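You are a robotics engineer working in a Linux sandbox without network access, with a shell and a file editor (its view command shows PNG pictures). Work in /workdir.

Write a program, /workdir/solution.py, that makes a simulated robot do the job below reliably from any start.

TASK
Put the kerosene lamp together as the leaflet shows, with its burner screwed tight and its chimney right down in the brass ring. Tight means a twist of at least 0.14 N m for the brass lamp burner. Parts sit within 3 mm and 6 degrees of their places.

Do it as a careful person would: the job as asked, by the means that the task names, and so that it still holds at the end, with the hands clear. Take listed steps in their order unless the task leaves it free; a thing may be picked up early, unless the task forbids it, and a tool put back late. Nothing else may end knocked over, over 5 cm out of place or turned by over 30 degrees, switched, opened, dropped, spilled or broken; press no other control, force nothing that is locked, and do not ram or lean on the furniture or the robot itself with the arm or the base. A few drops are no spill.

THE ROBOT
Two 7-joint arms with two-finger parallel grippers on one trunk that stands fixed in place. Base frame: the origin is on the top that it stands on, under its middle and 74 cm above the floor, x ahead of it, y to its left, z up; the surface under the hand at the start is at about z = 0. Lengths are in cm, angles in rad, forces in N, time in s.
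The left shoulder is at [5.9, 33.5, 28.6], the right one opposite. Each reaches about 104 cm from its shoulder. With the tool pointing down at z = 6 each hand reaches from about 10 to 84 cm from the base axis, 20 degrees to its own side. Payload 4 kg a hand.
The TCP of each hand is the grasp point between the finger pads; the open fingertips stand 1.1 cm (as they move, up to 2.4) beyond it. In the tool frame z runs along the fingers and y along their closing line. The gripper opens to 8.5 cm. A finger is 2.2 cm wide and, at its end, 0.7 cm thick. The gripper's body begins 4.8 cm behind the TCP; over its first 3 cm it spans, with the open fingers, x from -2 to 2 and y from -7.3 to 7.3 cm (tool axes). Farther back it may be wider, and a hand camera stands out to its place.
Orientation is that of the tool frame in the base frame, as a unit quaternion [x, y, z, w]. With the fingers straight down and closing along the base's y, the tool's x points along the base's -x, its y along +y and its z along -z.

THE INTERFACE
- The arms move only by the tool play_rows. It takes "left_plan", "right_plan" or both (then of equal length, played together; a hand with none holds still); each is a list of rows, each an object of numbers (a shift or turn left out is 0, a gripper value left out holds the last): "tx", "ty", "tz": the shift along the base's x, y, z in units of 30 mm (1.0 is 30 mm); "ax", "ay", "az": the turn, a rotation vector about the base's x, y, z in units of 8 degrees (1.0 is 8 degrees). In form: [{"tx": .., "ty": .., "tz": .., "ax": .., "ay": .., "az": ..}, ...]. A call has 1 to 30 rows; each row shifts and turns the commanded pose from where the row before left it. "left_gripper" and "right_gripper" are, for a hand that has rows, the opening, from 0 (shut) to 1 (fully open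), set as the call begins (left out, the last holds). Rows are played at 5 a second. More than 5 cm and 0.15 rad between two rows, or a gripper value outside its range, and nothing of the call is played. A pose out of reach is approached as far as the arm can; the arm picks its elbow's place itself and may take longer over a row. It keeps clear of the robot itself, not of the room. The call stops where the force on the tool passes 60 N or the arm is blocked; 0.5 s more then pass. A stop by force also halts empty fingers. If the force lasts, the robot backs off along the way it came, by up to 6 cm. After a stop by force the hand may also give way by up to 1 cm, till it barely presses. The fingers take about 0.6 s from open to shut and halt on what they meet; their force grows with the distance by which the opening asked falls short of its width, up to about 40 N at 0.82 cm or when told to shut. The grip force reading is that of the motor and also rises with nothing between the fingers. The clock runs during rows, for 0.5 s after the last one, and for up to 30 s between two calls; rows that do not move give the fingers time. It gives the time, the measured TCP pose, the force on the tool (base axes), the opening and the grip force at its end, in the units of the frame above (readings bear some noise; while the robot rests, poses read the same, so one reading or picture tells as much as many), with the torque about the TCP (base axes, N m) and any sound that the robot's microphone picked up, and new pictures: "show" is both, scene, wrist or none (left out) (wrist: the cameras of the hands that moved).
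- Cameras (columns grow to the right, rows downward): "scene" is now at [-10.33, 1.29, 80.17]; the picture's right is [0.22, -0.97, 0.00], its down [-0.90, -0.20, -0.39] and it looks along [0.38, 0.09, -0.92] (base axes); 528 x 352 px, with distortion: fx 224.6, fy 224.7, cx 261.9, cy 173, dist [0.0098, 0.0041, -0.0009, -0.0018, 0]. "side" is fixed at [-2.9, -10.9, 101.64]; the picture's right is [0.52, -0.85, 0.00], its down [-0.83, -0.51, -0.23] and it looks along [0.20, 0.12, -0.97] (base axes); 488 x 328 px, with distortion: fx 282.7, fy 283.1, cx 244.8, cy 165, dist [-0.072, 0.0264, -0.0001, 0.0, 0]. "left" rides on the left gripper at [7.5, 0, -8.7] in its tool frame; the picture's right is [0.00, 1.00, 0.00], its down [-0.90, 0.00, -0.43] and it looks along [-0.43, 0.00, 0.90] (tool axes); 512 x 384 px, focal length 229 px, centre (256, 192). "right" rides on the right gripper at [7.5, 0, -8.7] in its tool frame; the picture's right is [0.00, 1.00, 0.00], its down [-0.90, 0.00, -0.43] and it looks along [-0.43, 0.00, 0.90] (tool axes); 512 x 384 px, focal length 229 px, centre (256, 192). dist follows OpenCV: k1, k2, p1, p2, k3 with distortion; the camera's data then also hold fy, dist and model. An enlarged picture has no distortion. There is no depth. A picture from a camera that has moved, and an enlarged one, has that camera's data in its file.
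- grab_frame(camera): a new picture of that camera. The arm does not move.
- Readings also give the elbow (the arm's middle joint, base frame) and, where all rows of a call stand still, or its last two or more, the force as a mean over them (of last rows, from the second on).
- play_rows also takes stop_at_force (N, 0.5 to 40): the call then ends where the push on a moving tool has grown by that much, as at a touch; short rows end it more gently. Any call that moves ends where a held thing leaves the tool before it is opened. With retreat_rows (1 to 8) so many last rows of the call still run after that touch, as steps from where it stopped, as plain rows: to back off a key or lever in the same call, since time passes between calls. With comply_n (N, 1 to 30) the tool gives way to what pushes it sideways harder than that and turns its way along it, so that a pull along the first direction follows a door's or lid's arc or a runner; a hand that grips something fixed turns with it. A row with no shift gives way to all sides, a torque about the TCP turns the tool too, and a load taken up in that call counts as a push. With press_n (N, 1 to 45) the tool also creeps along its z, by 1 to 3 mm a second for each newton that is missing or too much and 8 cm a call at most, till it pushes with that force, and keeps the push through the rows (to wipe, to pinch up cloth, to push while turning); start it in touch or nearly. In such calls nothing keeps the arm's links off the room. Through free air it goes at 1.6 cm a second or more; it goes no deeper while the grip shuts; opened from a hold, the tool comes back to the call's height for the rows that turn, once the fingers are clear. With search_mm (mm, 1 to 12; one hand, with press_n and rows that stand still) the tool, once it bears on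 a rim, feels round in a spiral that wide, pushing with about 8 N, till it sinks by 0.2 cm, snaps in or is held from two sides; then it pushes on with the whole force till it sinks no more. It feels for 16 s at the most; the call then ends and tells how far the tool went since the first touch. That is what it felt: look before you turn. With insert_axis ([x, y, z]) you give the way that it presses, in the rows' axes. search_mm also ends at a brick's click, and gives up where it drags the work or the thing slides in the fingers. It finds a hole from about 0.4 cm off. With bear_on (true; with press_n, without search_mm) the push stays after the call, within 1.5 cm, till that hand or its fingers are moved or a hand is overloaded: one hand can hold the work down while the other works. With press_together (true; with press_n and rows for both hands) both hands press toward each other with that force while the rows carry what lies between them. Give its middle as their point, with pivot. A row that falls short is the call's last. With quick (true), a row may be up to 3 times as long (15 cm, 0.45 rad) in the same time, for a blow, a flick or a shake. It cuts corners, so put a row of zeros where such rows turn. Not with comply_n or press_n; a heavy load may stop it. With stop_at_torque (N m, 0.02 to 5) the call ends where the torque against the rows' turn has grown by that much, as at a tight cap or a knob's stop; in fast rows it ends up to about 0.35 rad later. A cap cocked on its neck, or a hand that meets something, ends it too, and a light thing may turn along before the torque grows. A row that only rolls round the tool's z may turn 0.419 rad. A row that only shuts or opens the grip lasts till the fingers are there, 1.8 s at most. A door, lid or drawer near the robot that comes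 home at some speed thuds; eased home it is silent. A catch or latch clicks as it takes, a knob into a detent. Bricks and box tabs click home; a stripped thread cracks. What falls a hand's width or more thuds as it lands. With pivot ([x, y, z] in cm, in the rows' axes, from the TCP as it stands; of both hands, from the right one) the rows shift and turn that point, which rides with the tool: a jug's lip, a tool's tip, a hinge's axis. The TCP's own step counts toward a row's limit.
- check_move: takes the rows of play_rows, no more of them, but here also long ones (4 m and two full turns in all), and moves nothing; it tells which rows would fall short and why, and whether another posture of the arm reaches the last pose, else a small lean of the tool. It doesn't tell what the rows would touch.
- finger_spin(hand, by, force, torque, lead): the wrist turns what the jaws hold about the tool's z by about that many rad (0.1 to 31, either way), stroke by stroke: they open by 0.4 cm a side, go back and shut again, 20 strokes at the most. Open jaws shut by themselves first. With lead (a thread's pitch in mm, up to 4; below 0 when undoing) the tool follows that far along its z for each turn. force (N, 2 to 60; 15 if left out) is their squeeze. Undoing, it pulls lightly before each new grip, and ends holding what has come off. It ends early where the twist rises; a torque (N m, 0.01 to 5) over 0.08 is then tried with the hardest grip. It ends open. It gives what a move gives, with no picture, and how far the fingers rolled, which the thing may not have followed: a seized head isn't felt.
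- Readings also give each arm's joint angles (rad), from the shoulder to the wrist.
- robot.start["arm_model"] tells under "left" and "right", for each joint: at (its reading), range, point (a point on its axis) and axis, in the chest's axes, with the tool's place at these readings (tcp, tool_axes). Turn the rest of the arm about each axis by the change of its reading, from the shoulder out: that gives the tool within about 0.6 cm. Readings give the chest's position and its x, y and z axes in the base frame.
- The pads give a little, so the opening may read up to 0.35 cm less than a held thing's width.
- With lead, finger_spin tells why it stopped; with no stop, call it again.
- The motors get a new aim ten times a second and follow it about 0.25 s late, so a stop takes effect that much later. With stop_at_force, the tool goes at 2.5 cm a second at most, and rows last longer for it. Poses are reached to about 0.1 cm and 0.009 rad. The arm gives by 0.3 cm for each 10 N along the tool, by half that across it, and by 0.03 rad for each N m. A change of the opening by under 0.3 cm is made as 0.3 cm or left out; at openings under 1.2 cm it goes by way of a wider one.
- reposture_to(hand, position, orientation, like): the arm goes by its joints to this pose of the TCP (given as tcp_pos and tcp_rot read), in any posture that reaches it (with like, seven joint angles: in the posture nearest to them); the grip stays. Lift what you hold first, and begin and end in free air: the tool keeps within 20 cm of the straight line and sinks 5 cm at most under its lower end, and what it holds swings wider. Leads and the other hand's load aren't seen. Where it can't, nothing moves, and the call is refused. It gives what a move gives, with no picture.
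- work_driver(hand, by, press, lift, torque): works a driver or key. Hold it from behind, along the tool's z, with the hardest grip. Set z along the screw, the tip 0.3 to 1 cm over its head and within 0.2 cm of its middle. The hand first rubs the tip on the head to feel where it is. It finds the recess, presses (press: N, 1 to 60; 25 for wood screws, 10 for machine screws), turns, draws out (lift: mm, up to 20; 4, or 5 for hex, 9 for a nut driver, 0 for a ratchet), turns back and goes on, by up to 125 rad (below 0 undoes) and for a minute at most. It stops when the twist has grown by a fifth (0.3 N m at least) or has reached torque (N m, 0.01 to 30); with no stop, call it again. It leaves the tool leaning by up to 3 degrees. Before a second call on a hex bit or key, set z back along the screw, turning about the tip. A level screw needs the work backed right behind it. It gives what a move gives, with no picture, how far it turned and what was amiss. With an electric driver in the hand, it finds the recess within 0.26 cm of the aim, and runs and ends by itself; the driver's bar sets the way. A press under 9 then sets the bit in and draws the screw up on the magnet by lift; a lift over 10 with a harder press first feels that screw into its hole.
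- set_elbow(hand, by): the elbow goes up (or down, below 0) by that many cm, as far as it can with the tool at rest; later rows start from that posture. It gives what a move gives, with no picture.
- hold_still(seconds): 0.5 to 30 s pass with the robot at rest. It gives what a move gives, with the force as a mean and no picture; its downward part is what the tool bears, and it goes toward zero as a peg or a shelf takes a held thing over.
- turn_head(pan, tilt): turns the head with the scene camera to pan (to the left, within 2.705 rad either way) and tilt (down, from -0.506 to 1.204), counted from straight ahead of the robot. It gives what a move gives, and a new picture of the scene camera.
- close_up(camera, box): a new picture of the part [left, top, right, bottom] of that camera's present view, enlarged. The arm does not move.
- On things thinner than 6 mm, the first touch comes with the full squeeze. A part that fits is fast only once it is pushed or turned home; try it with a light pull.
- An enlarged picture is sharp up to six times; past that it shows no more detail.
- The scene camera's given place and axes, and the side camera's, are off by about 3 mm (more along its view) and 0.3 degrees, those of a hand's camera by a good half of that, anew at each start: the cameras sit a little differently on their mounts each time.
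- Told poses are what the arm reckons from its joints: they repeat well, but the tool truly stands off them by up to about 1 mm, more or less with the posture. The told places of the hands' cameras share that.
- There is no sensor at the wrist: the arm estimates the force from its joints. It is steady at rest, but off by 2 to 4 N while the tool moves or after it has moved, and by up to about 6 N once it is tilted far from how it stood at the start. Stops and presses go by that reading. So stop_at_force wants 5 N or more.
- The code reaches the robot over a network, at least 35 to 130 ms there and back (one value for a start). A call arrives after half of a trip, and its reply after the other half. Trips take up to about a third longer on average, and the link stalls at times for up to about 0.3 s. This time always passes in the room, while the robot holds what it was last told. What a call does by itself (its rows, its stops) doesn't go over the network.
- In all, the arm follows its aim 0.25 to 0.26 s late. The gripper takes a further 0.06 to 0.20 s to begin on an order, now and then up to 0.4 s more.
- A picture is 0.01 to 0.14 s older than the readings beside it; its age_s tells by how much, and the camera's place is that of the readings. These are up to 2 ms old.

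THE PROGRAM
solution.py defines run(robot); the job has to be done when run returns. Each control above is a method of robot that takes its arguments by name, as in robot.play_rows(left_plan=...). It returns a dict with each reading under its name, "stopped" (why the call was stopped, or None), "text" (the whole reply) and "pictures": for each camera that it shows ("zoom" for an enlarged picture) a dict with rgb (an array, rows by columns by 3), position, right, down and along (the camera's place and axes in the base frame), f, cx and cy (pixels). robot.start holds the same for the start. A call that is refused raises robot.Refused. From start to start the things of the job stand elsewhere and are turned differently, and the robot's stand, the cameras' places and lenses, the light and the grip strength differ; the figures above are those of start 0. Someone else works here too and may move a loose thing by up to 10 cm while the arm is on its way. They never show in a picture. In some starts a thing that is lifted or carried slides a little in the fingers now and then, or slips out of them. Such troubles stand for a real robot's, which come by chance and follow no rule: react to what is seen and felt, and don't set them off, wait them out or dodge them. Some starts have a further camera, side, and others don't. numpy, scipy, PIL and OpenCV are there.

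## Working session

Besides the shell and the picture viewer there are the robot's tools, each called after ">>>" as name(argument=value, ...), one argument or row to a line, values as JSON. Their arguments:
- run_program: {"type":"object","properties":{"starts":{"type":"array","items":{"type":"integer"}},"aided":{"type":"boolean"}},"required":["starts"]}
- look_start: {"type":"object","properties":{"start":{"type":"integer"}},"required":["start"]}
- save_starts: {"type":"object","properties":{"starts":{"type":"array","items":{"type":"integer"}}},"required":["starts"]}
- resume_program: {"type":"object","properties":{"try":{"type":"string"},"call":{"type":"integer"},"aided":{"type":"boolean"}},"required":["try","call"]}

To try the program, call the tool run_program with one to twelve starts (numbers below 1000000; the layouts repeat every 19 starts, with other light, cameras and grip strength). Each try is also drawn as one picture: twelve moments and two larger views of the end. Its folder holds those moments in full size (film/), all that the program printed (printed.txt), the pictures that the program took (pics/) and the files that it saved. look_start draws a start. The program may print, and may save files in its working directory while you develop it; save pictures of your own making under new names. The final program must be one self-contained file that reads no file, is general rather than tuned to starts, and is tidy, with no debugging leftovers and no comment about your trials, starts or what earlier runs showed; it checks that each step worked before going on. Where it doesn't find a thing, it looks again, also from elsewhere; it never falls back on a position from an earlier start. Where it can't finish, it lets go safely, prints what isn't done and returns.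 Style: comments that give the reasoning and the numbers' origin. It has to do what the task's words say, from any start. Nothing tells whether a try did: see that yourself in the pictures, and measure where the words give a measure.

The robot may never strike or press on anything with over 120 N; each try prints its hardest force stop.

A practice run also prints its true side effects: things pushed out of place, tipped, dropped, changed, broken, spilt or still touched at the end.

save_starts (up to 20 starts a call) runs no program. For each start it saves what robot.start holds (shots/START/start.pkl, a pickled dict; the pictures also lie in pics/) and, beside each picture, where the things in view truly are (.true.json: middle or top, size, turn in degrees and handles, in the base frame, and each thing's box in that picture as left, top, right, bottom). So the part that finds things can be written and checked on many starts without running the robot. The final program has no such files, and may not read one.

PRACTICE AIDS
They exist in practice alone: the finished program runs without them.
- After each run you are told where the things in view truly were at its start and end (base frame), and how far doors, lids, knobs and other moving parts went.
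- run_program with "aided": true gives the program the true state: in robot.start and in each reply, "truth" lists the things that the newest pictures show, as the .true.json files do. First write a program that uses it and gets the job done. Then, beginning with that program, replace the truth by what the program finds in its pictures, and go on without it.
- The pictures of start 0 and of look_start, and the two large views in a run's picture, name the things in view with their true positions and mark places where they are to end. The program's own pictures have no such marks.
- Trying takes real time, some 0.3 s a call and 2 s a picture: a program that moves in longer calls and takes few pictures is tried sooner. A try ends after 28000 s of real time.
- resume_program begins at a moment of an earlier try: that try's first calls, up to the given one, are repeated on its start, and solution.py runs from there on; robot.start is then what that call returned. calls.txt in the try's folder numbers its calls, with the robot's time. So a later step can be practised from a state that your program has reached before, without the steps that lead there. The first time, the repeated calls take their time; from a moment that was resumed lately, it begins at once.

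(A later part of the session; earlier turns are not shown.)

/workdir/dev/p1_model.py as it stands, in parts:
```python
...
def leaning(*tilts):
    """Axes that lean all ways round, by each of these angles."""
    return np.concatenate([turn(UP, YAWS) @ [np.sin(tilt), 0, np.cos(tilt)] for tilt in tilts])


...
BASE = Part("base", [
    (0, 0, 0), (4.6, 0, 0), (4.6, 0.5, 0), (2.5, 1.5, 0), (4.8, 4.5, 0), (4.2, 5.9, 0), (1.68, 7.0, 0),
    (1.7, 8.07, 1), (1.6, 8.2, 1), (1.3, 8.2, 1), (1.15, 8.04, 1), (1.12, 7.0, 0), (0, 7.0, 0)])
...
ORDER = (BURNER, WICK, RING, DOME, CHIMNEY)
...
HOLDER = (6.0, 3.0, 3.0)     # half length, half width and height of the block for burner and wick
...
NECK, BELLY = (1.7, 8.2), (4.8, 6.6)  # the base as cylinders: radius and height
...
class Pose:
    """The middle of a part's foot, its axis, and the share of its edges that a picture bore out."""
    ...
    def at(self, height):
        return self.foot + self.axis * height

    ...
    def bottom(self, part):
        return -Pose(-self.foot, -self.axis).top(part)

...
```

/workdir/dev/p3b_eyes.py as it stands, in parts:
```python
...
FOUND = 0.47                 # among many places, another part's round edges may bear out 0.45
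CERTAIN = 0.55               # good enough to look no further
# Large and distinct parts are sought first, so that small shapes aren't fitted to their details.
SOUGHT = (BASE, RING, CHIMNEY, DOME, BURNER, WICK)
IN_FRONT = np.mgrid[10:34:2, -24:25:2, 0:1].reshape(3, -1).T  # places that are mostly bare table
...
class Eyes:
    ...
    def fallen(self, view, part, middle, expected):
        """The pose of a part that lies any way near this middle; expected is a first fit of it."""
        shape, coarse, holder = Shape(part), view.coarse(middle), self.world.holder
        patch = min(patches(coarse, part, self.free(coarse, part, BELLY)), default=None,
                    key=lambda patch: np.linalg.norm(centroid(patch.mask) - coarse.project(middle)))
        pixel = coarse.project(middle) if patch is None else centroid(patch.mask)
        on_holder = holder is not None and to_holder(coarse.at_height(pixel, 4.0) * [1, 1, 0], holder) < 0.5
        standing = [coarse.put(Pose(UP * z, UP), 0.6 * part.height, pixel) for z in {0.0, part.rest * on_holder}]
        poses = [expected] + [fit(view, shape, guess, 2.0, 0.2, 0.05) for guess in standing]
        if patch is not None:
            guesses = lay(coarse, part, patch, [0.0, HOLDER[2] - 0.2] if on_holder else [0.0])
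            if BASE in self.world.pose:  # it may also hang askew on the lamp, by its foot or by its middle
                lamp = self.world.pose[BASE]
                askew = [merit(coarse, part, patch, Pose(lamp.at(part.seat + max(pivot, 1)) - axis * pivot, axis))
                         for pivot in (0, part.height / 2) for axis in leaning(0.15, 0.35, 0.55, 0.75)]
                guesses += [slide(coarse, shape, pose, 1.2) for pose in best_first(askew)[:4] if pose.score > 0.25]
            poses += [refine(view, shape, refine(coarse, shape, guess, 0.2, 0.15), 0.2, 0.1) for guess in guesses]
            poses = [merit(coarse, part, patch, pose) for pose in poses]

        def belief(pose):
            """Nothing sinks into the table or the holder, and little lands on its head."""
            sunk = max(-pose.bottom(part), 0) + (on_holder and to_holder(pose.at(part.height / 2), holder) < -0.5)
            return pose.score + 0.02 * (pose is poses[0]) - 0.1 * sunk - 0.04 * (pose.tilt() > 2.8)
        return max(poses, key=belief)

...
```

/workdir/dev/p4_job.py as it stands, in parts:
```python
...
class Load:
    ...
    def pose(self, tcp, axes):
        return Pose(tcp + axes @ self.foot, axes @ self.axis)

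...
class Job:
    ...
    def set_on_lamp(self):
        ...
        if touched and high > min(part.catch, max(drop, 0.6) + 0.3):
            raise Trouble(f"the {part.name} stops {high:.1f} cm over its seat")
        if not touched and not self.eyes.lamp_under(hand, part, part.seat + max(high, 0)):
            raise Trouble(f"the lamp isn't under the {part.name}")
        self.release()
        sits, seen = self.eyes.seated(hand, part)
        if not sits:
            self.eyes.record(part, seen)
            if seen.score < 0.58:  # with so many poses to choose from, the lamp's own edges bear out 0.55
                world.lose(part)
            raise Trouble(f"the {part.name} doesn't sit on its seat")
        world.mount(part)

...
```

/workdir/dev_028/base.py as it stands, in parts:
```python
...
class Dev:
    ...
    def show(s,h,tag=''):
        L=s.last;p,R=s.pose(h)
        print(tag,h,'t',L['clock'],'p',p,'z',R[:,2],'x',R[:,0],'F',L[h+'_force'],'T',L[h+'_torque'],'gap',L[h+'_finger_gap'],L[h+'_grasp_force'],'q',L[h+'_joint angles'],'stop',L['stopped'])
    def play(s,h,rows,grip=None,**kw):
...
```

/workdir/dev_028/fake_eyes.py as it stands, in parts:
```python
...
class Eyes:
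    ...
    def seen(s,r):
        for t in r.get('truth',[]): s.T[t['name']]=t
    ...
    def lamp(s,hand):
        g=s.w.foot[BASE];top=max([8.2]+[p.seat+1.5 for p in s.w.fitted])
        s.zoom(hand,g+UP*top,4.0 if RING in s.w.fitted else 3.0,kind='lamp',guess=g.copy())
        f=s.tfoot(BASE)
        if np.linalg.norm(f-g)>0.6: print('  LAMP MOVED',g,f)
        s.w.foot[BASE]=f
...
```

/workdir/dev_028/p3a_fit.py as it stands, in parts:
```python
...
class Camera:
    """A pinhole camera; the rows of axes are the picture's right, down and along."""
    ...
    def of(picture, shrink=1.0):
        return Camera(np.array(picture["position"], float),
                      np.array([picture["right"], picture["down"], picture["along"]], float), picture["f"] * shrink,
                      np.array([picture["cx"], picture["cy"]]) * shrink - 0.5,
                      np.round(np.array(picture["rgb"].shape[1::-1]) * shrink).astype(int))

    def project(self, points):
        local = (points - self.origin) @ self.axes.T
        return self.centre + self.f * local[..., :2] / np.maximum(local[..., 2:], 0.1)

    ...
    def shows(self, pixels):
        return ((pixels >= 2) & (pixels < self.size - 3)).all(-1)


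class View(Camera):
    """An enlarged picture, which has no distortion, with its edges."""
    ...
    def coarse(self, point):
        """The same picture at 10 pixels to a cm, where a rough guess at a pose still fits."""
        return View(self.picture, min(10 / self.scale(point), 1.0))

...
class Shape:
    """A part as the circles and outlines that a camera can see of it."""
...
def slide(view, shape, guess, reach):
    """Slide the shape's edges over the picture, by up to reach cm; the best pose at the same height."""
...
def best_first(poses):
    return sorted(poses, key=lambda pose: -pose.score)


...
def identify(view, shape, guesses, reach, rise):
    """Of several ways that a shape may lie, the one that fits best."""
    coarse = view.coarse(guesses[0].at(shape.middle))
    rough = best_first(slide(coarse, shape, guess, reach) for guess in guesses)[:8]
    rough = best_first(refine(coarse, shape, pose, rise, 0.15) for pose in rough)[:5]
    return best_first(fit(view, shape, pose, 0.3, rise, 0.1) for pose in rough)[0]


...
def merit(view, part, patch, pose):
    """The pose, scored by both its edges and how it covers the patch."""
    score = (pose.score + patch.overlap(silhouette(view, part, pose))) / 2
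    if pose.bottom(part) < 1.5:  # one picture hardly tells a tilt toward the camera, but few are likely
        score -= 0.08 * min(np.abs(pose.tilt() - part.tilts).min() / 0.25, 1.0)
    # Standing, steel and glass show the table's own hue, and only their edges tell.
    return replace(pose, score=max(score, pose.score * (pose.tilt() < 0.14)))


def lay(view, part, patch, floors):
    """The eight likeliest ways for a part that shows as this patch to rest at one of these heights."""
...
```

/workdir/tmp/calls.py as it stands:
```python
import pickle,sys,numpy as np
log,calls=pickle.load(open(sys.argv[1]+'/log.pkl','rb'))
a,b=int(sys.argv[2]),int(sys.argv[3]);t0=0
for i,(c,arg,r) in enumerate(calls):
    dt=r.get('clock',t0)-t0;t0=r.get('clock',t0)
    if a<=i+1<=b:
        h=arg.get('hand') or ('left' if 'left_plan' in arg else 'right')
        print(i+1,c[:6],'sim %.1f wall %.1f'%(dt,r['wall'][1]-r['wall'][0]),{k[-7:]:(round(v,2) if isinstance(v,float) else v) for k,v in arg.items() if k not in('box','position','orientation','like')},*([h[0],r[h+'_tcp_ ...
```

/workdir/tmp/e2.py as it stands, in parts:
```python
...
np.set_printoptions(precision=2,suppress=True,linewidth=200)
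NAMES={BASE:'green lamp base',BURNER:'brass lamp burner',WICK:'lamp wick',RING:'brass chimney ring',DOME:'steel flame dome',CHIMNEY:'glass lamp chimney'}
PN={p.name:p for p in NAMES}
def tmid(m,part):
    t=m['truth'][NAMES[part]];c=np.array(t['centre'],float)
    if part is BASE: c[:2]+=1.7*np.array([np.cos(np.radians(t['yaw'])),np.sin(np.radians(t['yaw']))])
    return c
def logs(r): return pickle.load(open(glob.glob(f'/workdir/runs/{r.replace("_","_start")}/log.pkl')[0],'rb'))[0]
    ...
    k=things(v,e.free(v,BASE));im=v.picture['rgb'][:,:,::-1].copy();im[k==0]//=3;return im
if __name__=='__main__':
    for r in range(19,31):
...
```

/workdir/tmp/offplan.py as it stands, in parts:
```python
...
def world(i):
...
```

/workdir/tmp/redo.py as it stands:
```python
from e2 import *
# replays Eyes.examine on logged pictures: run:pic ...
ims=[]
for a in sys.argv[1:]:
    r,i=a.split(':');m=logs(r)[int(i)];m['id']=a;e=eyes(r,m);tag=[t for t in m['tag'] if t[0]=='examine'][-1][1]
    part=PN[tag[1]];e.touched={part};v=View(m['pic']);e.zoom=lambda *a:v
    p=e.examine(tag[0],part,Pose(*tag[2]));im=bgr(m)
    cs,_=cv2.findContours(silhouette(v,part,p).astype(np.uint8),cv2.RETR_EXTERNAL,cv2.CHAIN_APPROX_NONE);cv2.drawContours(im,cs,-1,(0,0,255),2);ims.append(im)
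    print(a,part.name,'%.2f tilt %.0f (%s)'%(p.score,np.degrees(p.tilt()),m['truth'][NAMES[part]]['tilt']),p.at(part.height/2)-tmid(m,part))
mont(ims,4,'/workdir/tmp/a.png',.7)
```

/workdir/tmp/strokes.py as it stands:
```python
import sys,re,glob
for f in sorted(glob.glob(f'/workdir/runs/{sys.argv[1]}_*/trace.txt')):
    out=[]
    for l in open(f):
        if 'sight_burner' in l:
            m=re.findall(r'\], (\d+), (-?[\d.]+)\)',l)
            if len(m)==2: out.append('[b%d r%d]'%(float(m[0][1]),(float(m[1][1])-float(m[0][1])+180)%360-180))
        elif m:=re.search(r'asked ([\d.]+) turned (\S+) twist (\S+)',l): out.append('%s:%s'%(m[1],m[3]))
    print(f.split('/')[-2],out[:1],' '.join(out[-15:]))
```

```bash
cd /workdir; python3 tmp/strokes.py 030; grep -vE "sight_burner|stroke ->" runs/030_start33/trace.txt | cut -c1-215 | awk 'NR>12' | grep -vE "examine -> \w+ (wick|ring|dome|chimney)" | awk '!/burner 0\.[012]/' | head -90
```

```text
030_start19 ['[b-50 r-48]'] [b-49 r138] 3.10:0.07 [b-50 r-41] 3.10:0.03 [b-50 r139] 2.51:-0.04 [b-50 r-7] 0.30:0.01 [b-50 r-24] 0.30:0.11 [b-50 r-31] 0.30:0.24 [b-50 r-46] 0.30:0.23 [b-62 r-48]
030_start23 ['[b37 r-155]'] [b37 r16] 3.10:0.04 [b37 r-163] 3.10:0.01 [b37 r17] 3.10:0.03 [b37 r-163] 3.10:0.03 [b37 r17] 2.52:0.07 [b37 r-130] 0.30:0.21 [b37 r-147] 0.30:0.25 [b37 r-153]
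030_start24 ['[b-68 r-41]'] [b-68 r135] 3.10:0.03 [b-68 r-45] 3.10:0.05 [b-68 r135] 3.10:0.03 [b-68 r-45] 3.10:0.00 [b-68 r135] 2.52:0.02 [b-68 r-12] 0.30:0.18 [b-68 r-29] 0.30:0.24 [b-68 r-36]
030_start26 ['[b50 r-140]'] [b50 r33] 3.10:0.04 [b50 r-146] 3.10:0.03 [b50 r34] 3.10:0.04 [b50 r-147] 3.10:0.02 [b50 r34] 2.51:0.03 [b50 r-112] 0.30:0.19 [b50 r-129] 0.30:0.25 [b50 r-136]
030_start27 ['[b136 r45]'] [b136 r45] 3.10:0.08 [b137 r-136] 3.10:0.02 [b137 r43] 3.10:-0.01 [b137 r-136] 2.52:0.06 [b137 r78] 0.30:0.12 [b137 r61] 0.30:0.20 [b137 r52] 0.30:0.35 [b130 r45]
030_start28 ['[b-61 r60]'] [b-61 r-113] 3.10:0.04 [b-61 r67] 3.10:0.02 [b-61 r-113] 2.51:0.01 [b-61 r102] 0.30:0.06 [b-61 r85] 0.30:0.11 [b-61 r77] 0.30:0.24 [b-61 r62] 0.30:0.23 [b-75 r60]
030_start30 ['[b-180 r88]'] [b-180 r85] 3.10:0.04 [b-180 r-96] 3.10:0.03 [b-180 r84] 3.10:0.06 [b-180 r-96] 2.50:0.02 [b-180 r118] 0.30:0.19 [b-180 r101] 0.30:0.20 [b-180 r94] 0.30:0.32 [b174 r86]
030_start33 ['[b80 r-168]'] [b80 r129] 2.30:0.03 [b80 r-6] 1.92:0.04 [b80 r-109] 0.30:0.04 [b80 r-125] 0.30:0.03 [b80 r-142] 0.30:0.13 [b80 r-153] 0.30:0.21 [b80 r-168] 0.30:0.36 [b65 r-168]
 23  25.2 p13    picking -> ('burner', 'left', 'yaw -2.09 lean 0.18', True, '')
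 25  32.8 p14     examine -> left burner 0.63 foot [29.34 46.49  2.12] tilt 0.0 ERR [-0.06 -0.01 -0.23] ttilt 0 guess 0.69
 28  37.9 p15     examine -> left burner 0.71 foot [29.32 46.49  2.31] tilt 0.0 ERR [-0.08 -0.01 -0.04] ttilt 0 guess 0.63
 32  45.0 p15   pick -> ('gap', 3.68)
 34  49.5 p16    held -> burner 0.76 foot [17.88 24.66 14.89] tilt 1.9 ERR [ 0.02 -0.01  0.04] ttilt 2 off [ 0.08 -0.04 -0.49] gap 3.68
 35  49.5 p17     examine -> left base 0.91 foot [20.08 23.34  0.03] tilt 0.0 ERR [-0.01 -0.03  0.03] ttilt 0 guess 0.66
 37  53.5 p17    stopped: stopped in row 6 (left hand): the force on the tool changed by as much as was asked; the c
 37  53.5 p17    TROUBLE in set_on_lamp the burner stops 0.4 cm over its seat
 37  53.5 p17   withdraw 
 39  56.3 p17    park ('left',)
 40  59.5 p17    park ('left', np.float64(0.0))
 42  60.6 p18    examine -> scene burner 0.32 foot [19.39 22.95  8.15] tilt 2.8 ERR [-0.85 -0.33  0.19] ttilt 18 guess 0.00
 48  60.6 p24    tiles -> ('scene', 6)
 59  60.6 p35    tiles -> ('left', 6)
 61  60.6 p37    park ('right', np.float64(-0.0))
 63  67.1 p38    examine -> scene burner 0.33 foot [19.27 22.91  8.15] tilt 2.7 ERR [-1.02 -0.39  0.2 ] ttilt 18 guess 0.00
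 69  67.1 p44    tiles -> ('scene', 6)
 77  67.1 p52    tiles -> ('right', 4)
 77  67.1 p52    park ('left', np.float64(0.8))
 79  74.2 p53    examine -> scene burner 0.34 foot [24.16 25.74 -0.02] tilt 0.8 ERR [ 3.85  2.57 -7.97] ttilt 18 guess 0.00
 85  74.2 p59    tiles -> ('scene', 6)
 95  74.2 p69    tiles -> ('left', 6)
 97  74.2 p71    park ('right', np.float64(-0.8))
 99  81.9 p72    examine -> scene burner 0.33 foot [24.23 25.8  -0.  ] tilt 1.4 ERR [ 3.88  2.6  -7.95] ttilt 18 guess 0.00
105  81.9 p78    tiles -> ('scene', 6)
116  81.9 p89    tiles -> ('right', 6)
117  81.9 p90    park ('left', np.float64(-0.6))
119  91.9 p91    examine -> scene burner 0.33 foot [19.39 22.89  8.16] tilt 1.3 ERR [-0.95 -0.29  0.21] ttilt 18 guess 0.00
125  91.9 p97    tiles -> ('scene', 6)
130  91.9 p102   examine -> left burner 0.38 foot [16.71 25.63  0.  ] tilt 3.2 ERR [-3.49  2.39 -7.95] ttilt 18 guess 0.00
136  91.9 p108   tiles -> ('left', 6)
136  91.9 p108   park ('right', np.float64(0.6))
138 101.1 p109   examine -> scene burner 0.32 foot [19.79 23.19  8.12] tilt 1.3 ERR [-0.5  -0.05  0.17] ttilt 18 guess 0.00
144 101.1 p115   tiles -> ('scene', 6)
155 101.1 p126   tiles -> ('right', 6)
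156 101.1 p127   park ('left', np.float64(1.4))
159 114.9 p128   examine -> scene burner 0.35 foot [24.14 25.72 -0.02] tilt 1.2 ERR [ 3.85  2.56 -7.97] ttilt 18 guess 0.00
165 114.9 p134   tiles -> ('scene', 6)
176 114.9 p145   tiles -> ('left', 6)
178 114.9 p147   park ('right', np.float64(-1.4))
180 125.0 p148   examine -> scene burner 0.34 foot [19.39 22.9   8.16] tilt 1.1 ERR [-0.95 -0.29  0.21] ttilt 18 guess 0.00
186 125.0 p154   tiles -> ('scene', 6)
196 125.0 p164   tiles -> ('right', 6)
197 125.0 p165   TROUBLE in survey the burner is nowhere to be seen
197 125.0 p165  withdraw 
197 125.0 p165   park ('left',)
199 137.1 p165   park ('left', np.float64(0.0))
201 138.2 p166   examine -> scene burner 0.38 foot [24.13 26.1   0.01] tilt 4.3 ERR [ 3.83  2.75 -7.95] ttilt 18 guess 0.00
207 138.2 p172   tiles -> ('scene', 6)
218 138.2 p183   tiles -> ('left', 6)
220 138.2 p185   park ('right', np.float64(-0.0))
222 146.5 p186   examine -> scene burner 0.34 foot [19.36 22.89  8.17] tilt 0.9 ERR [-0.97 -0.3   0.22] ttilt 18 guess 0.00
228 146.5 p192   tiles -> ('scene', 6)
236 146.5 p200   tiles -> ('right', 4)
236 146.5 p200   park ('left', np.float64(0.8))
238 153.8 p201   examine -> scene burner 0.39 foot [24.13 26.1   0.01] tilt 4.4 ERR [ 3.83  2.75 -7.94] ttilt 18 guess 0.00
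244 153.8 p207   tiles -> ('scene', 6)
254 153.8 p217   tiles -> ('left', 6)
255 153.8 p218   park ('right', np.float64(-0.8))
257 161.9 p219   examine -> scene burner 0.31 foot [19.78 23.2   8.15] tilt 1.3 ERR [-0.52 -0.05  0.2 ] ttilt 18 guess 0.00
263 161.9 p225   tiles -> ('scene', 6)
274 161.9 p236   tiles -> ('right', 6)
275 161.9 p237   park ('left', np.float64(-0.6))
277 172.0 p238   examine -> scene burner 0.33 foot [19.23 22.9   8.17] tilt 2.6 ERR [-1.05 -0.39  0.22] ttilt 18 guess 0.00
283 172.0 p244   tiles -> ('scene', 6)
287 172.0 p248   examine -> left burner 0.35 foot [20.61 23.02  8.2 ] tilt 0.9 ERR [ 0.3  -0.15  0.25] ttilt 18 guess 0.00
293 172.0 p254   tiles -> ('left', 6)
293 172.0 p254   park ('right', np.float64(0.6))
295 181.4 p255   examine -> scene burner 0.38 foot [24.13 26.1   0.01] tilt 4.4 ERR [ 3.83  2.74 -7.94] ttilt 18 guess 0.00
301 181.4 p261   tiles -> ('scene', 6)
312 181.4 p272   tiles -> ('right', 6)
312 181.4 p272   park ('left', np.float64(1.4))
315 194.9 p273   examine -> scene burner 0.37 foot [24.18 26.03  0.02] tilt 3.6 ERR [ 3.85  2.7  -7.94] ttilt 18 guess 0.00
321 194.9 p279   tiles -> ('scene', 6)
332 194.9 p290   tiles -> ('left', 6)
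334 194.9 p292   park ('right', np.float64(-1.4))
336 204.6 p293   examine -> scene burner 0.35 foot [19.37 22.93  8.14] tilt 1.3 ERR [-0.97 -0.3   0.19] ttilt 18 guess 0.00
342 204.6 p299   tiles -> ('scene', 6)
353 204.6 p310   tiles -> ('right', 6)
353 204.6 p310   TROUBLE in survey the burner is nowhere to be seen
353 204.6 p310  withdraw 
353 204.6 p310   park ('left',)
355 216.7 p310   park ('left', np.float64(0.0))
357 217.7 p311   examine -> scene burner 0.33 foot [19.4  22.95  8.14] tilt 2.7 ERR [-0.85 -0.33  0.19] ttilt 18 guess 0.00
363 217.7 p317   tiles -> ('scene', 6)
374 217.7 p328   tiles -> ('left', 6)
376 217.7 p330   park ('right', np.float64(-0.0))
378 226.0 p331   examine -> scene burner 0.35 foot [24.21 25.97  0.02] tilt 2.9 ERR [ 3.86  2.68 -7.93] ttilt 18 guess 0.00
384 226.0 p337   tiles -> ('scene', 6)
392 226.0 p345   tiles -> ('right', 4)
```

View /workdir/runs/030_start33/film.png

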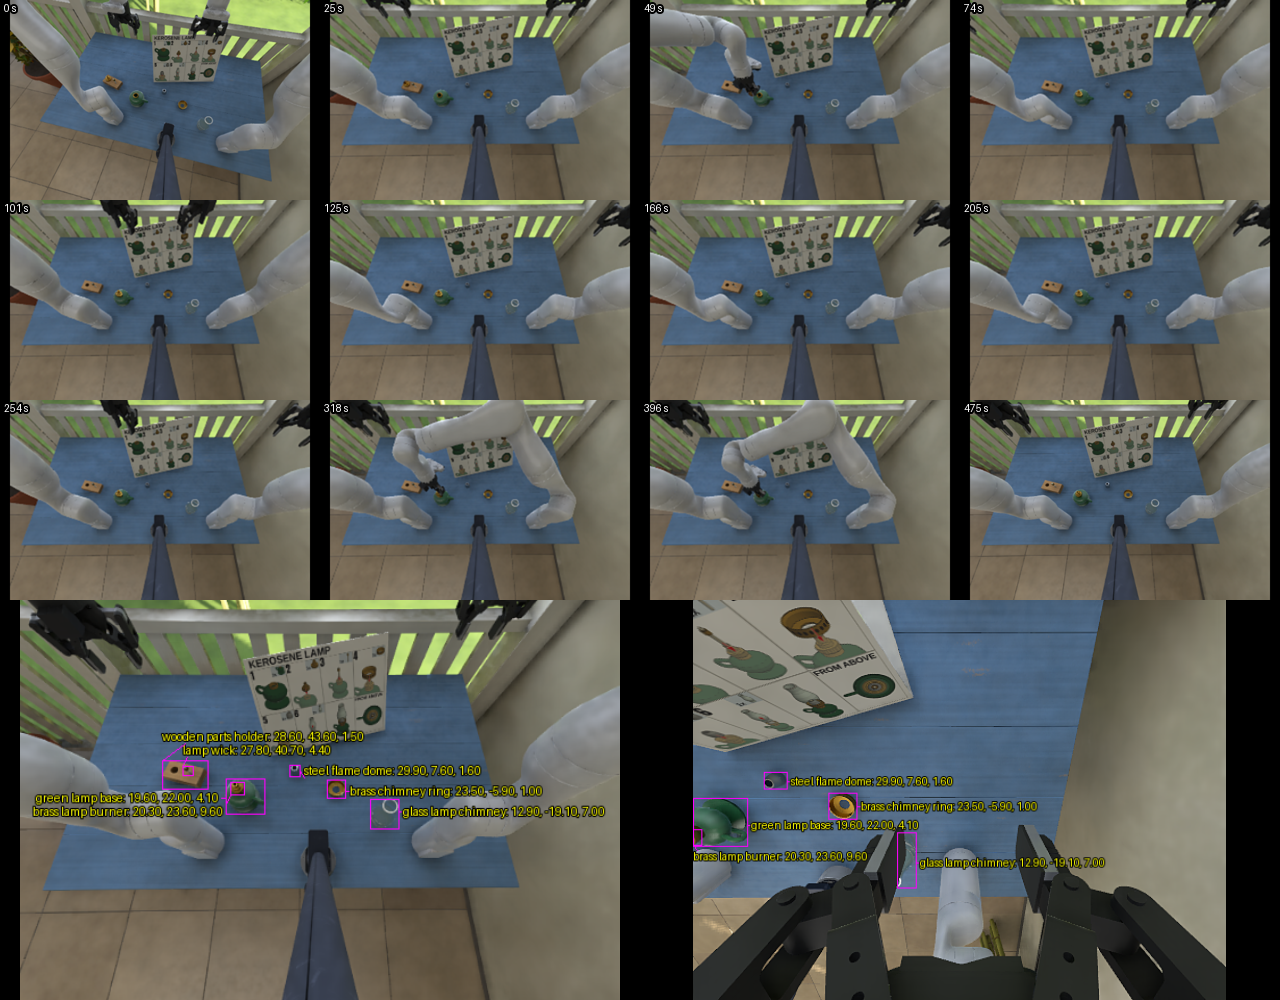

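```bash
cd /workdir; python3 tmp/calls.py runs/030_start33 30 41 | cut -c1-260; grep -vE "sight_burner|stroke ->" runs/030_start33/trace.txt | cut -c1-215 | grep -vE "examine -> \w+ (wick|ring|dome|chimney)" | awk '!/burner 0\.[0123]/' | grep -vE "tiles|park" | tail -28; cd tmp; python3 redo.py 030_33:18 030_33:38 030_33:102 030_33:248
```

```text
30 play_r sim 2.4 wall 5.8 {'ft_plan': 9, 't_force': 7} l [29.4, 46.57, 5.67] F [1.8, -1.9, 0.4] T [0.32, 0.17, 0.06] 6.04 0.1  
31 play_r sim 1.7 wall 5.7 {'ft_plan': 1, 'gripper': 0.0} l [29.42, 46.58, 5.69] F [1.9, -1.7, 0.5] T [0.32, 0.19, 0.06] 3.68 32.1  
32 play_r sim 1.8 wall 8.9 {'ft_plan': 6} l [29.39, 46.61, 18.83] F [0.2, -0.9, -3.1] T [0.11, 0.05, -0.09] 3.68 33.0  
33 play_r sim 4.5 wall 17.7 {'ft_plan': 19} l [17.93, 24.61, 18.77] F [0.9, 0.2, -1.4] T [-0.12, 0.11, -0.07] 3.68 32.1  
34 close_ sim 0.0 wall 1.7 {'camera': 'left'}
35 close_ sim 0.0 wall 1.5 {'camera': 'left'}
36 play_r sim 2.2 wall 6.9 {'ft_plan': 6} l [20.18, 23.25, 12.91] F [0.9, -0.8, 0.4] T [0.01, 0.13, 0.09] 3.68 32.0  
37 play_r sim 1.8 wall 6.9 {'ft_plan': 9, 't_force': 7} l [20.4, 23.17, 12.4] F [1.0, -2.4, 0.5] T [-0.05, 0.03, -0.11] 2.32 32.8  stopped in row 6 (left hand): the force on the tool changed by as much as was asked; the commanded pose now lies on the row's lin
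38 play_r sim 1.0 wall 3.2 {'ft_plan': 1, 'gripper': 0.71} l [20.22, 23.21, 12.29] F [1.2, -0.8, -0.1] T [0.05, 0.19, 0.04] 6.04 0.1  
39 play_r sim 1.8 wall 4.7 {'ft_plan': 6} l [20.25, 23.19, 26.02] F [0.1, -0.3, -2.2] T [-0.17, 0.05, -0.09] 6.04 0.0  
40 play_r sim 3.2 wall 7.6 {'ft_plan': 13} l [41.05, 33.07, 42.03] F [-0.9, -0.7, -1.3] T [-0.03, -0.19, -0.07] 6.04 0.1  
41 play_r sim 1.1 wall 3.2 {'ft_plan': 2} l [41.03, 33.05, 42.03] F [-1.0, -0.8, -1.1] T [-0.01, -0.22, -0.05] 6.04 0.0  
 28  37.9 p15     examine -> left burner 0.71 foot [29.32 46.49  2.31] tilt 0.0 ERR [-0.08 -0.01 -0.04] ttilt 0 guess 0.63
 32  45.0 p15   pick -> ('gap', 3.68)
 34  49.5 p16    held -> burner 0.76 foot [17.88 24.66 14.89] tilt 1.9 ERR [ 0.02 -0.01  0.04] ttilt 2 off [ 0.08 -0.04 -0.49] gap 3.68
 35  49.5 p17     examine -> left base 0.91 foot [20.08 23.34  0.03] tilt 0.0 ERR [-0.01 -0.03  0.03] ttilt 0 guess 0.66
 37  53.5 p17    stopped: stopped in row 6 (left hand): the force on the tool changed by as much as was asked; the c
 37  53.5 p17    TROUBLE in set_on_lamp the burner stops 0.4 cm over its seat
 37  53.5 p17   withdraw 
197 125.0 p165   TROUBLE in survey the burner is nowhere to be seen
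197 125.0 p165  withdraw 
353 204.6 p310   TROUBLE in survey the burner is nowhere to be seen
353 204.6 p310  withdraw 
444 251.1 p394   examine -> left burner 0.57 foot [20.1  23.29  9.22] tilt 30.4 ERR [ 0.66 -0.49  0.98] ttilt 18 guess 0.00
444 251.1 p394   picking -> ('burner', 'right', 'yaw 2.54 lean 0.00', True, '')
448 268.4 p395    examine -> right burner 0.43 foot [19.69 23.59  8.4 ] tilt 30.7 ERR [ 0.25 -0.21  0.16] ttilt 18 guess 0.57
451 271.5 p396    examine -> right burner 0.43 foot [19.64 23.62  8.32] tilt 31.4 ERR [ 0.22 -0.19  0.07] ttilt 18 guess 0.43
455 279.4 p396  pick -> ('gap', 3.76)
458 286.9 p397   held -> burner 0.70 foot [23.68 15.9  15.49] tilt 14.0 ERR [0.1  0.12 0.08] ttilt 14 off [-0.02  0.48  0.04] gap 3.76
458 286.9 p397   TROUBLE in set_on_lamp the burner has swung in the fingers
458 286.9 p397  withdraw 
462 301.1 p398   held -> burner 0.69 foot [18.47 17.25 15.54] tilt 1.1 ERR [0.14 0.17 0.09] ttilt 1 off [-0.05  0.02 -0.04] gap 3.68
463 301.1 p399    examine -> right base 0.82 foot [20.51 23.33  0.05] tilt 0.0 ERR [0.18 0.17 0.05] ttilt 0 guess 0.91
465 305.7 p399   stopped: stopped in row 7 (right hand): the force on the tool changed by as much as was asked; the 
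465 305.7 p399   release ('tcp', array([20.3 , 22.92, 11.29]), 'foot', array([20.5 , 23.33,  8.19]), 'F', [-1.3, 0.0, -0.3])
468 308.3 p400    on_lamp -> base 0.63 foot [20.56 23.44  0.14] tilt 0.3 ERR [0.24 0.26 0.14] ttilt 0
468 308.3 p400   seated -> (True, '0.63', array([ 0.  ,  0.03, -0.  ]), [('burner', [20.3, 23.2, 10.2], 0, -88.0)])
468 308.3 p400  screw 
471 316.3 p401   on_lamp -> base 0.21 foot [19.94 23.85  0.13] tilt 0.3 ERR [-0.33  0.66  0.13] ttilt 0
472 316.3 p402    examine -> right base 0.81 foot [20.43 23.1  -0.04] tilt 0.0 ERR [ 0.13 -0.07 -0.04] ttilt 0 guess 0.82
030_33:18 burner 0.32 tilt 3 (18) [-0.85 -0.33  0.19]
030_33:38 burner 0.33 tilt 3 (18) [-1.02 -0.39  0.2 ]
030_33:102 burner 0.35 tilt 1 (18) [ 0.38 -0.24  0.21]
030_33:248 burner 0.36 tilt 1 (18) [ 0.38 -0.2   0.22]
```

View /workdir/tmp/a.png

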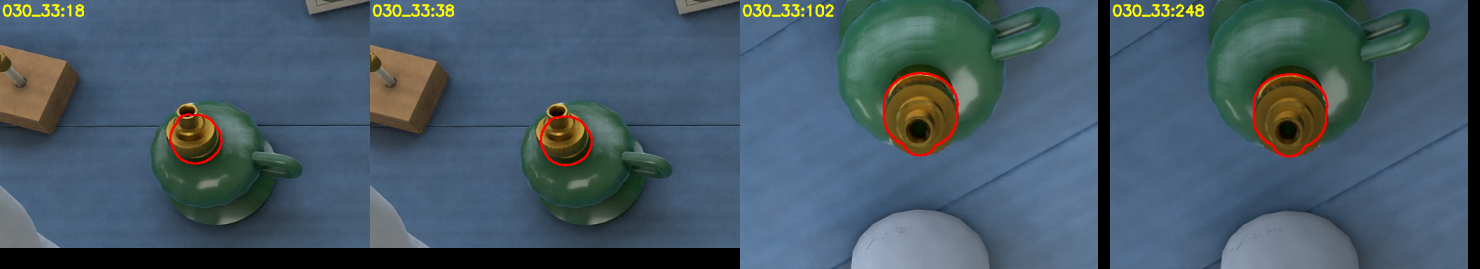

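```bash
cd /workdir/tmp; cat > askew.py <<'E'
from e2 import *
import multiprocessing as mp,random
def items(r):
    out=[]
    for i,m in enumerate(logs(r)):
        t=[t for t in m['tag'] if t[0] in('examine','seated')]
        if not t or 'base' not in m['pose'] or 'green lamp base' not in m['truth']: continue
        todo=[p for p in ORDER if p.name not in m['fitted']]
        if not todo: continue
        part=todo[0];lamp=Pose(*m['pose']['base'])
        if NAMES[part] not in m['truth'] or np.linalg.norm(tmid(m,BASE)[:2]-lamp.foot[:2])>1: continue
        c=Camera.of(m['pic']);px=c.project(lamp.at(part.seat+part.height/2))
        if not ((px>.2*c.size)&(px<.8*c.size)).all(): continue
        mid=tmid(m,part);d=np.linalg.norm(mid[:2]-lamp.foot[:2]);h=m['cam']
        if h!='scene' and m['now'][h+'_grasp_force']>5: continue
        on=d<part.height/2+1.5 and 7<mid[2]<part.seat+part.height/2+3.5
        tilt=m['truth'][NAMES[part]]['tilt']
        if on and tilt<4: continue
        out.append((r,i,part.name,bool(on),tilt))
    return out
def work(job):
    r,its=job;L=logs(r);res=[]
    for _,i,name,on,tilt in its:
        m=L[i];part=PN[name];lamp=Pose(*m['pose']['base']);v=View(m['pic']);t=time.time()
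        g=[Pose(lamp.at(part.seat+max(pv,1))-a*pv,a) for pv in (0,part.height/2) for a in leaning(.15,.35,.55,.75)]
        p=identify(v,Shape(part),g,1.2,.4)
        res.append((r,i,name,on,tilt,m['cam'],p.score,np.degrees(p.tilt()),np.linalg.norm(p.at(part.height/2)-tmid(m,part)),p.foot[2]-part.seat,time.time()-t))
    return res
if __name__=='__main__':
    random.seed(1);jobs=[]
    for d in sorted(glob.glob('/workdir/runs/0[23]*/log.pkl')):
        r=d.split('/')[-2].replace('_start','_')
        if r[:3] not in('020','021','022','023','024','025','026','030'): continue
        its=items(r);pos=[x for x in its if x[3]];neg=[x for x in its if not x[3]]
        jobs.append((r,random.sample(pos,min(6,len(pos)))+random.sample(neg,min(4,len(neg)))))
    with mp.Pool(2) as P: res=sum(P.map(work,jobs,1),[])
    pickle.dump(res,open('askew.pkl','wb'))
    for p in ORDER:
        print(p.name,'NEG',len([x for x in res if x[2]==p.name and not x[3]]),['%s:%d %s %.2f t%.0f z%.1f'%(x[0],x[1],x[5][0],x[6],x[7],x[9]) for x in sorted([x for x in res if x[2]==p.name and not x[3]],key=lambda x:-x[6])[:7]])
        for x in res:
            if x[2]==p.name and x[3]: print('   POS %s:%d %s %.2f tilt %.0f (%d) err %.1f z %.1f'%(x[0],x[1],x[5][0],x[6],x[7],x[4],x[8],x[9]))
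    print('time',np.mean([x[-1] for x in res]))
E
time python3 askew.py
```

```text
burner NEG 20 ['026_30:30 s 0.39 t9 z-0.3', '023_19:24 s 0.36 t4 z0.8', '020_26:299 s 0.36 t11 z-0.3', '020_26:1205 s 0.35 t14 z-0.2', '020_19:16 s 0.34 t4 z-0.2', '020_26:1091 s 0.33 t23 z0.6', '023_26:23 s 0.33 t28 z0.8']
   POS 026_26:31 r 0.64 tilt 15 (15) err 0.3 z -0.1
   POS 026_26:29 l 0.82 tilt 15 (15) err 0.3 z 0.1
   POS 026_26:30 r 0.65 tilt 15 (15) err 0.3 z -0.1
   POS 026_37:19 s 0.58 tilt 41 (41) err 0.8 z 1.0
   POS 026_37:38 s 0.59 tilt 40 (41) err 0.7 z 0.8
   POS 026_37:18 r 0.64 tilt 40 (41) err 0.2 z 0.5
   POS 026_37:46 r 0.61 tilt 41 (41) err 0.3 z 0.6
   POS 026_37:59 l 0.30 tilt 13 (41) err 2.1 z 1.1
   POS 026_37:62 s 0.60 tilt 39 (41) err 0.6 z 0.4
   POS 030_33:383 s 0.70 tilt 18 (18) err 1.0 z 0.7
   POS 030_33:128 s 0.70 tilt 18 (18) err 1.0 z 0.7
   POS 030_33:230 r 0.19 tilt 47 (18) err 3.2 z 1.1
   POS 030_33:186 s 0.70 tilt 18 (18) err 0.9 z 0.6
   POS 030_33:63 l 0.12 tilt 52 (18) err 0.5 z 0.8
   POS 030_33:109 s 0.70 tilt 18 (18) err 1.0 z 0.7
wick NEG 50 ['026_33:20 r 0.51 t31 z1.0', '022_32:20 r 0.50 t27 z0.7', '022_33:20 r 0.50 t30 z0.6', '026_30:54 r 0.50 t27 z0.7', '025_32:20 r 0.49 t32 z0.8', '030_33:402 r 0.49 t33 z1.0', '024_32:20 r 0.49 t32 z0.5']
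ring NEG 0 []
   POS 024_20:65 l 0.78 tilt 17 (17) err 0.6 z 0.9
   POS 024_21:65 r 0.75 tilt 20 (20) err 0.1 z 0.5
   POS 024_21:64 r 0.85 tilt 21 (20) err 0.1 z 0.5
   POS 024_21:66 r 0.72 tilt 20 (20) err 0.1 z 0.5
   POS 024_24:63 r 0.73 tilt 19 (19) err 0.2 z 0.4
   POS 024_24:62 l 0.66 tilt 18 (19) err 0.2 z 0.4
   POS 024_24:64 r 0.68 tilt 19 (19) err 0.2 z 0.4
   POS 024_26:59 l 0.67 tilt 18 (18) err 0.3 z 0.7
   POS 024_26:58 l 0.80 tilt 18 (18) err 0.3 z 0.7
   POS 024_26:57 l 0.84 tilt 18 (18) err 0.2 z 0.7
   POS 024_28:84 l 0.68 tilt 19 (19) err 0.2 z 0.4
   POS 024_28:85 l 0.66 tilt 19 (19) err 0.2 z 0.4
   POS 024_28:83 l 0.70 tilt 19 (19) err 0.2 z 0.4
   POS 024_30:66 r 0.66 tilt 20 (20) err 0.0 z 0.5
   POS 024_30:67 l 0.65 tilt 20 (20) err 0.1 z 0.5
   POS 024_30:68 l 0.60 tilt 20 (20) err 0.1 z 0.5
   POS 025_24:64 r 0.68 tilt 19 (19) err 0.1 z 0.5
   POS 025_24:62 l 0.67 tilt 19 (19) err 0.3 z 0.5
   POS 025_24:63 r 0.71 tilt 19 (19) err 0.1 z 0.5
   POS 025_26:56 l 0.84 tilt 18 (18) err 0.3 z 0.7
   POS 026_22:118 r 0.86 tilt 18 (17) err 0.3 z 0.7
   POS 026_33:59 r 0.87 tilt 21 (19) err 0.2 z 0.5
   POS 026_33:57 r 0.88 tilt 20 (19) err 0.2 z 0.5
   POS 026_33:56 r 0.81 tilt 19 (19) err 0.2 z 0.5
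   POS 026_33:58 r 0.87 tilt 20 (19) err 0.2 z 0.5
dome NEG 1 ['024_24:189 l 0.31 t40 z0.3']
chimney NEG 10 ['024_28:760 s 0.35 t20 z1.1', '024_28:118 s 0.35 t20 z1.1', '024_28:879 s 0.35 t20 z1.1', '024_28:616 s 0.33 t18 z0.9', '024_26:84 s 0.32 t34 z1.2', '025_26:112 s 0.31 t44 z1.9', '025_26:119 s 0.30 t32 z0.9']
   POS 024_32:91 r 0.85 tilt 32 (32) err 0.3 z 1.0
   POS 024_32:100 r 0.85 tilt 32 (32) err 0.3 z 1.0
   POS 024_32:108 s 0.86 tilt 32 (32) err 0.5 z 1.0
   POS 024_32:75 s 0.83 tilt 32 (32) err 0.5 z 1.0
   POS 024_32:83 s 0.86 tilt 32 (32) err 0.5 z 1.0
   POS 024_32:101 s 0.86 tilt 32 (32) err 0.5 z 1.0
   POS 025_32:75 s 0.78 tilt 36 (36) err 0.7 z 1.0
   POS 025_32:74 r 0.32 tilt 32 (36) err 0.3 z 1.0
   POS 025_32:76 l 0.75 tilt 35 (36) err 0.2 z 1.6
   POS 025_32:77 l 0.56 tilt 32 (36) err 0.8 z 1.1
time 0.3379707864222636
real	0m29.201s
user	0m47.862s
sys	0m3.563s
```

```bash
cd /workdir && python3 - <<'E'
def edit(p,*pairs):
    s=open(p).read()
    for a,b in pairs:
        assert s.count(a)==1,a
        s=s.replace(a,b)
    open(p,'w').write(s)
edit('dev/p3b_eyes.py',
('''        if patch is not None:
            guesses = lay(coarse, part, patch, [0.0, HOLDER[2] - 0.2] if on_holder else [0.0])
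            if BASE in self.world.pose:  # it may also hang askew on the lamp, by its foot or by its middle
                lamp = self.world.pose[BASE]
                askew = [merit(coarse, part, patch, Pose(lamp.at(part.seat + max(pivot, 1)) - axis * pivot, axis))
                         for pivot in (0, part.height / 2) for axis in leaning(0.15, 0.35, 0.55, 0.75)]
                guesses += [slide(coarse, shape, pose, 1.2) for pose in best_first(askew)[:4] if pose.score > 0.25]
''','''        if lamp and view.shows(view.project(lamp.at(part.seat))):
            # It may also hang askew on the lamp, by its foot or by its middle.
            askew = identify(view, shape, [Pose(lamp.at(part.seat + max(pivot, 1)) - axis * pivot, axis)
                                           for pivot in (0, part.height / 2)
                                           for axis in leaning(0.15, 0.35, 0.55, 0.75)], 1.2, 0.4)
            poses += [askew] if askew.score > ASKEW else []
        if patch is not None:
            guesses = lay(coarse, part, patch, [0.0, HOLDER[2] - 0.2] if on_holder else [0.0])
'''),
('''        shape, coarse, holder = Shape(part), view.coarse(middle), self.world.holder
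''','''        shape, coarse, holder, lamp = Shape(part), view.coarse(middle), self.world.holder, self.world.pose.get(BASE)
'''),
('''CERTAIN = 0.55               # good enough to look no further
''','''CERTAIN = 0.55               # good enough to look no further
ASKEW = 0.57                 # among all ways to hang on the lamp, the lamp's own edges bear out up to 0.55
'''))
edit('dev/p3a_fit.py',
('''    # Standing, steel and glass show the table's own hue, and only their edges tell.
    return replace(pose, score=max(score, pose.score * (pose.tilt() < 0.14)))
''','''    # Standing steel and glass show the table's hue, and on the lamp the patches merge: only edges tell.
    return replace(pose, score=max(score, pose.score * (pose.tilt() < 0.14 or pose.bottom(part) > BELLY[1])))
'''))
edit('dev/p4_job.py',
('''            if seen.score < 0.58:  # with so many poses to choose from, the lamp's own edges bear out 0.55
''','''            if seen.score < ASKEW:
'''))
E
cd tmp; python3 redo.py 030_33:18 030_33:38 030_33:102 030_33:248 030_33:395 030_33:396 026_37:19 026_37:29 026_37:46 025_32:75 025_32:76 024_32:75;  python3 replay.py rp5.pkl >/dev/null 2>&1; python3 cmp.py rp4.pkl rp5.pkl | tail -12
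```

```text
030_33:18 burner 0.70 tilt 18 (18) [-0.58 -0.22  0.84]
030_33:38 burner 0.70 tilt 18 (18) [-0.54 -0.19  0.75]
030_33:102 burner 0.69 tilt 18 (18) [ 0.22 -0.14  0.07]
030_33:248 burner 0.70 tilt 18 (18) [ 0.2  -0.1   0.08]
030_33:395 burner 0.72 tilt 18 (18) [ 0.2  -0.14  0.15]
030_33:396 burner 0.73 tilt 18 (18) [ 0.18 -0.14  0.13]
026_37:19 burner 0.70 tilt 41 (41) [-0.01  0.43  0.66]
026_37:29 burner 0.71 tilt 40 (41) [0.24 0.52 0.16]
026_37:46 burner 0.74 tilt 41 (41) [-0.14  0.01  0.27]
025_32:75 chimney 0.85 tilt 36 (36) [ 0.46  0.14 -0.52]
025_32:76 chimney 0.75 tilt 35 (36) [ 0.07 -0.06  0.19]
024_32:75 chimney 0.87 tilt 32 (32) [ 0.36  0.13 -0.32]
Counter({'none': 204, 'good': 199, 'miss': 22, 'FALSE': 10, 'weak': 5}) median err 0.29 mean score 0.723
Counter({'none': 206, 'good': 199, 'miss': 21, 'FALSE': 11, 'weak': 3}) median err 0.28 mean score 0.735
023_29:25 dome scene survey true 99 | good 0.56 e0.5 t99 -> FALSE 0.64 e12.8 t23
024_20:66 ring left confirm true 0 | weak 0.41 e0.6 t18 -> good 0.80 e0.6 t0
024_20:76 ring right confirm true 0 | weak 0.39 e0.2 t16 -> good 0.64 e0.2 t0
024_20:77 ring right survey true 0 | miss 0.26 e14.1 t2 -> good 0.76 e0.4 t0
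024_32:77 chimney left survey true 32 | good 0.47 e1.1 t31 -> none 0.45 e14.9 t159
024_32:103 chimney left survey true 32 | good 0.48 e1.0 t31 -> none 0.45 e14.9 t157
```

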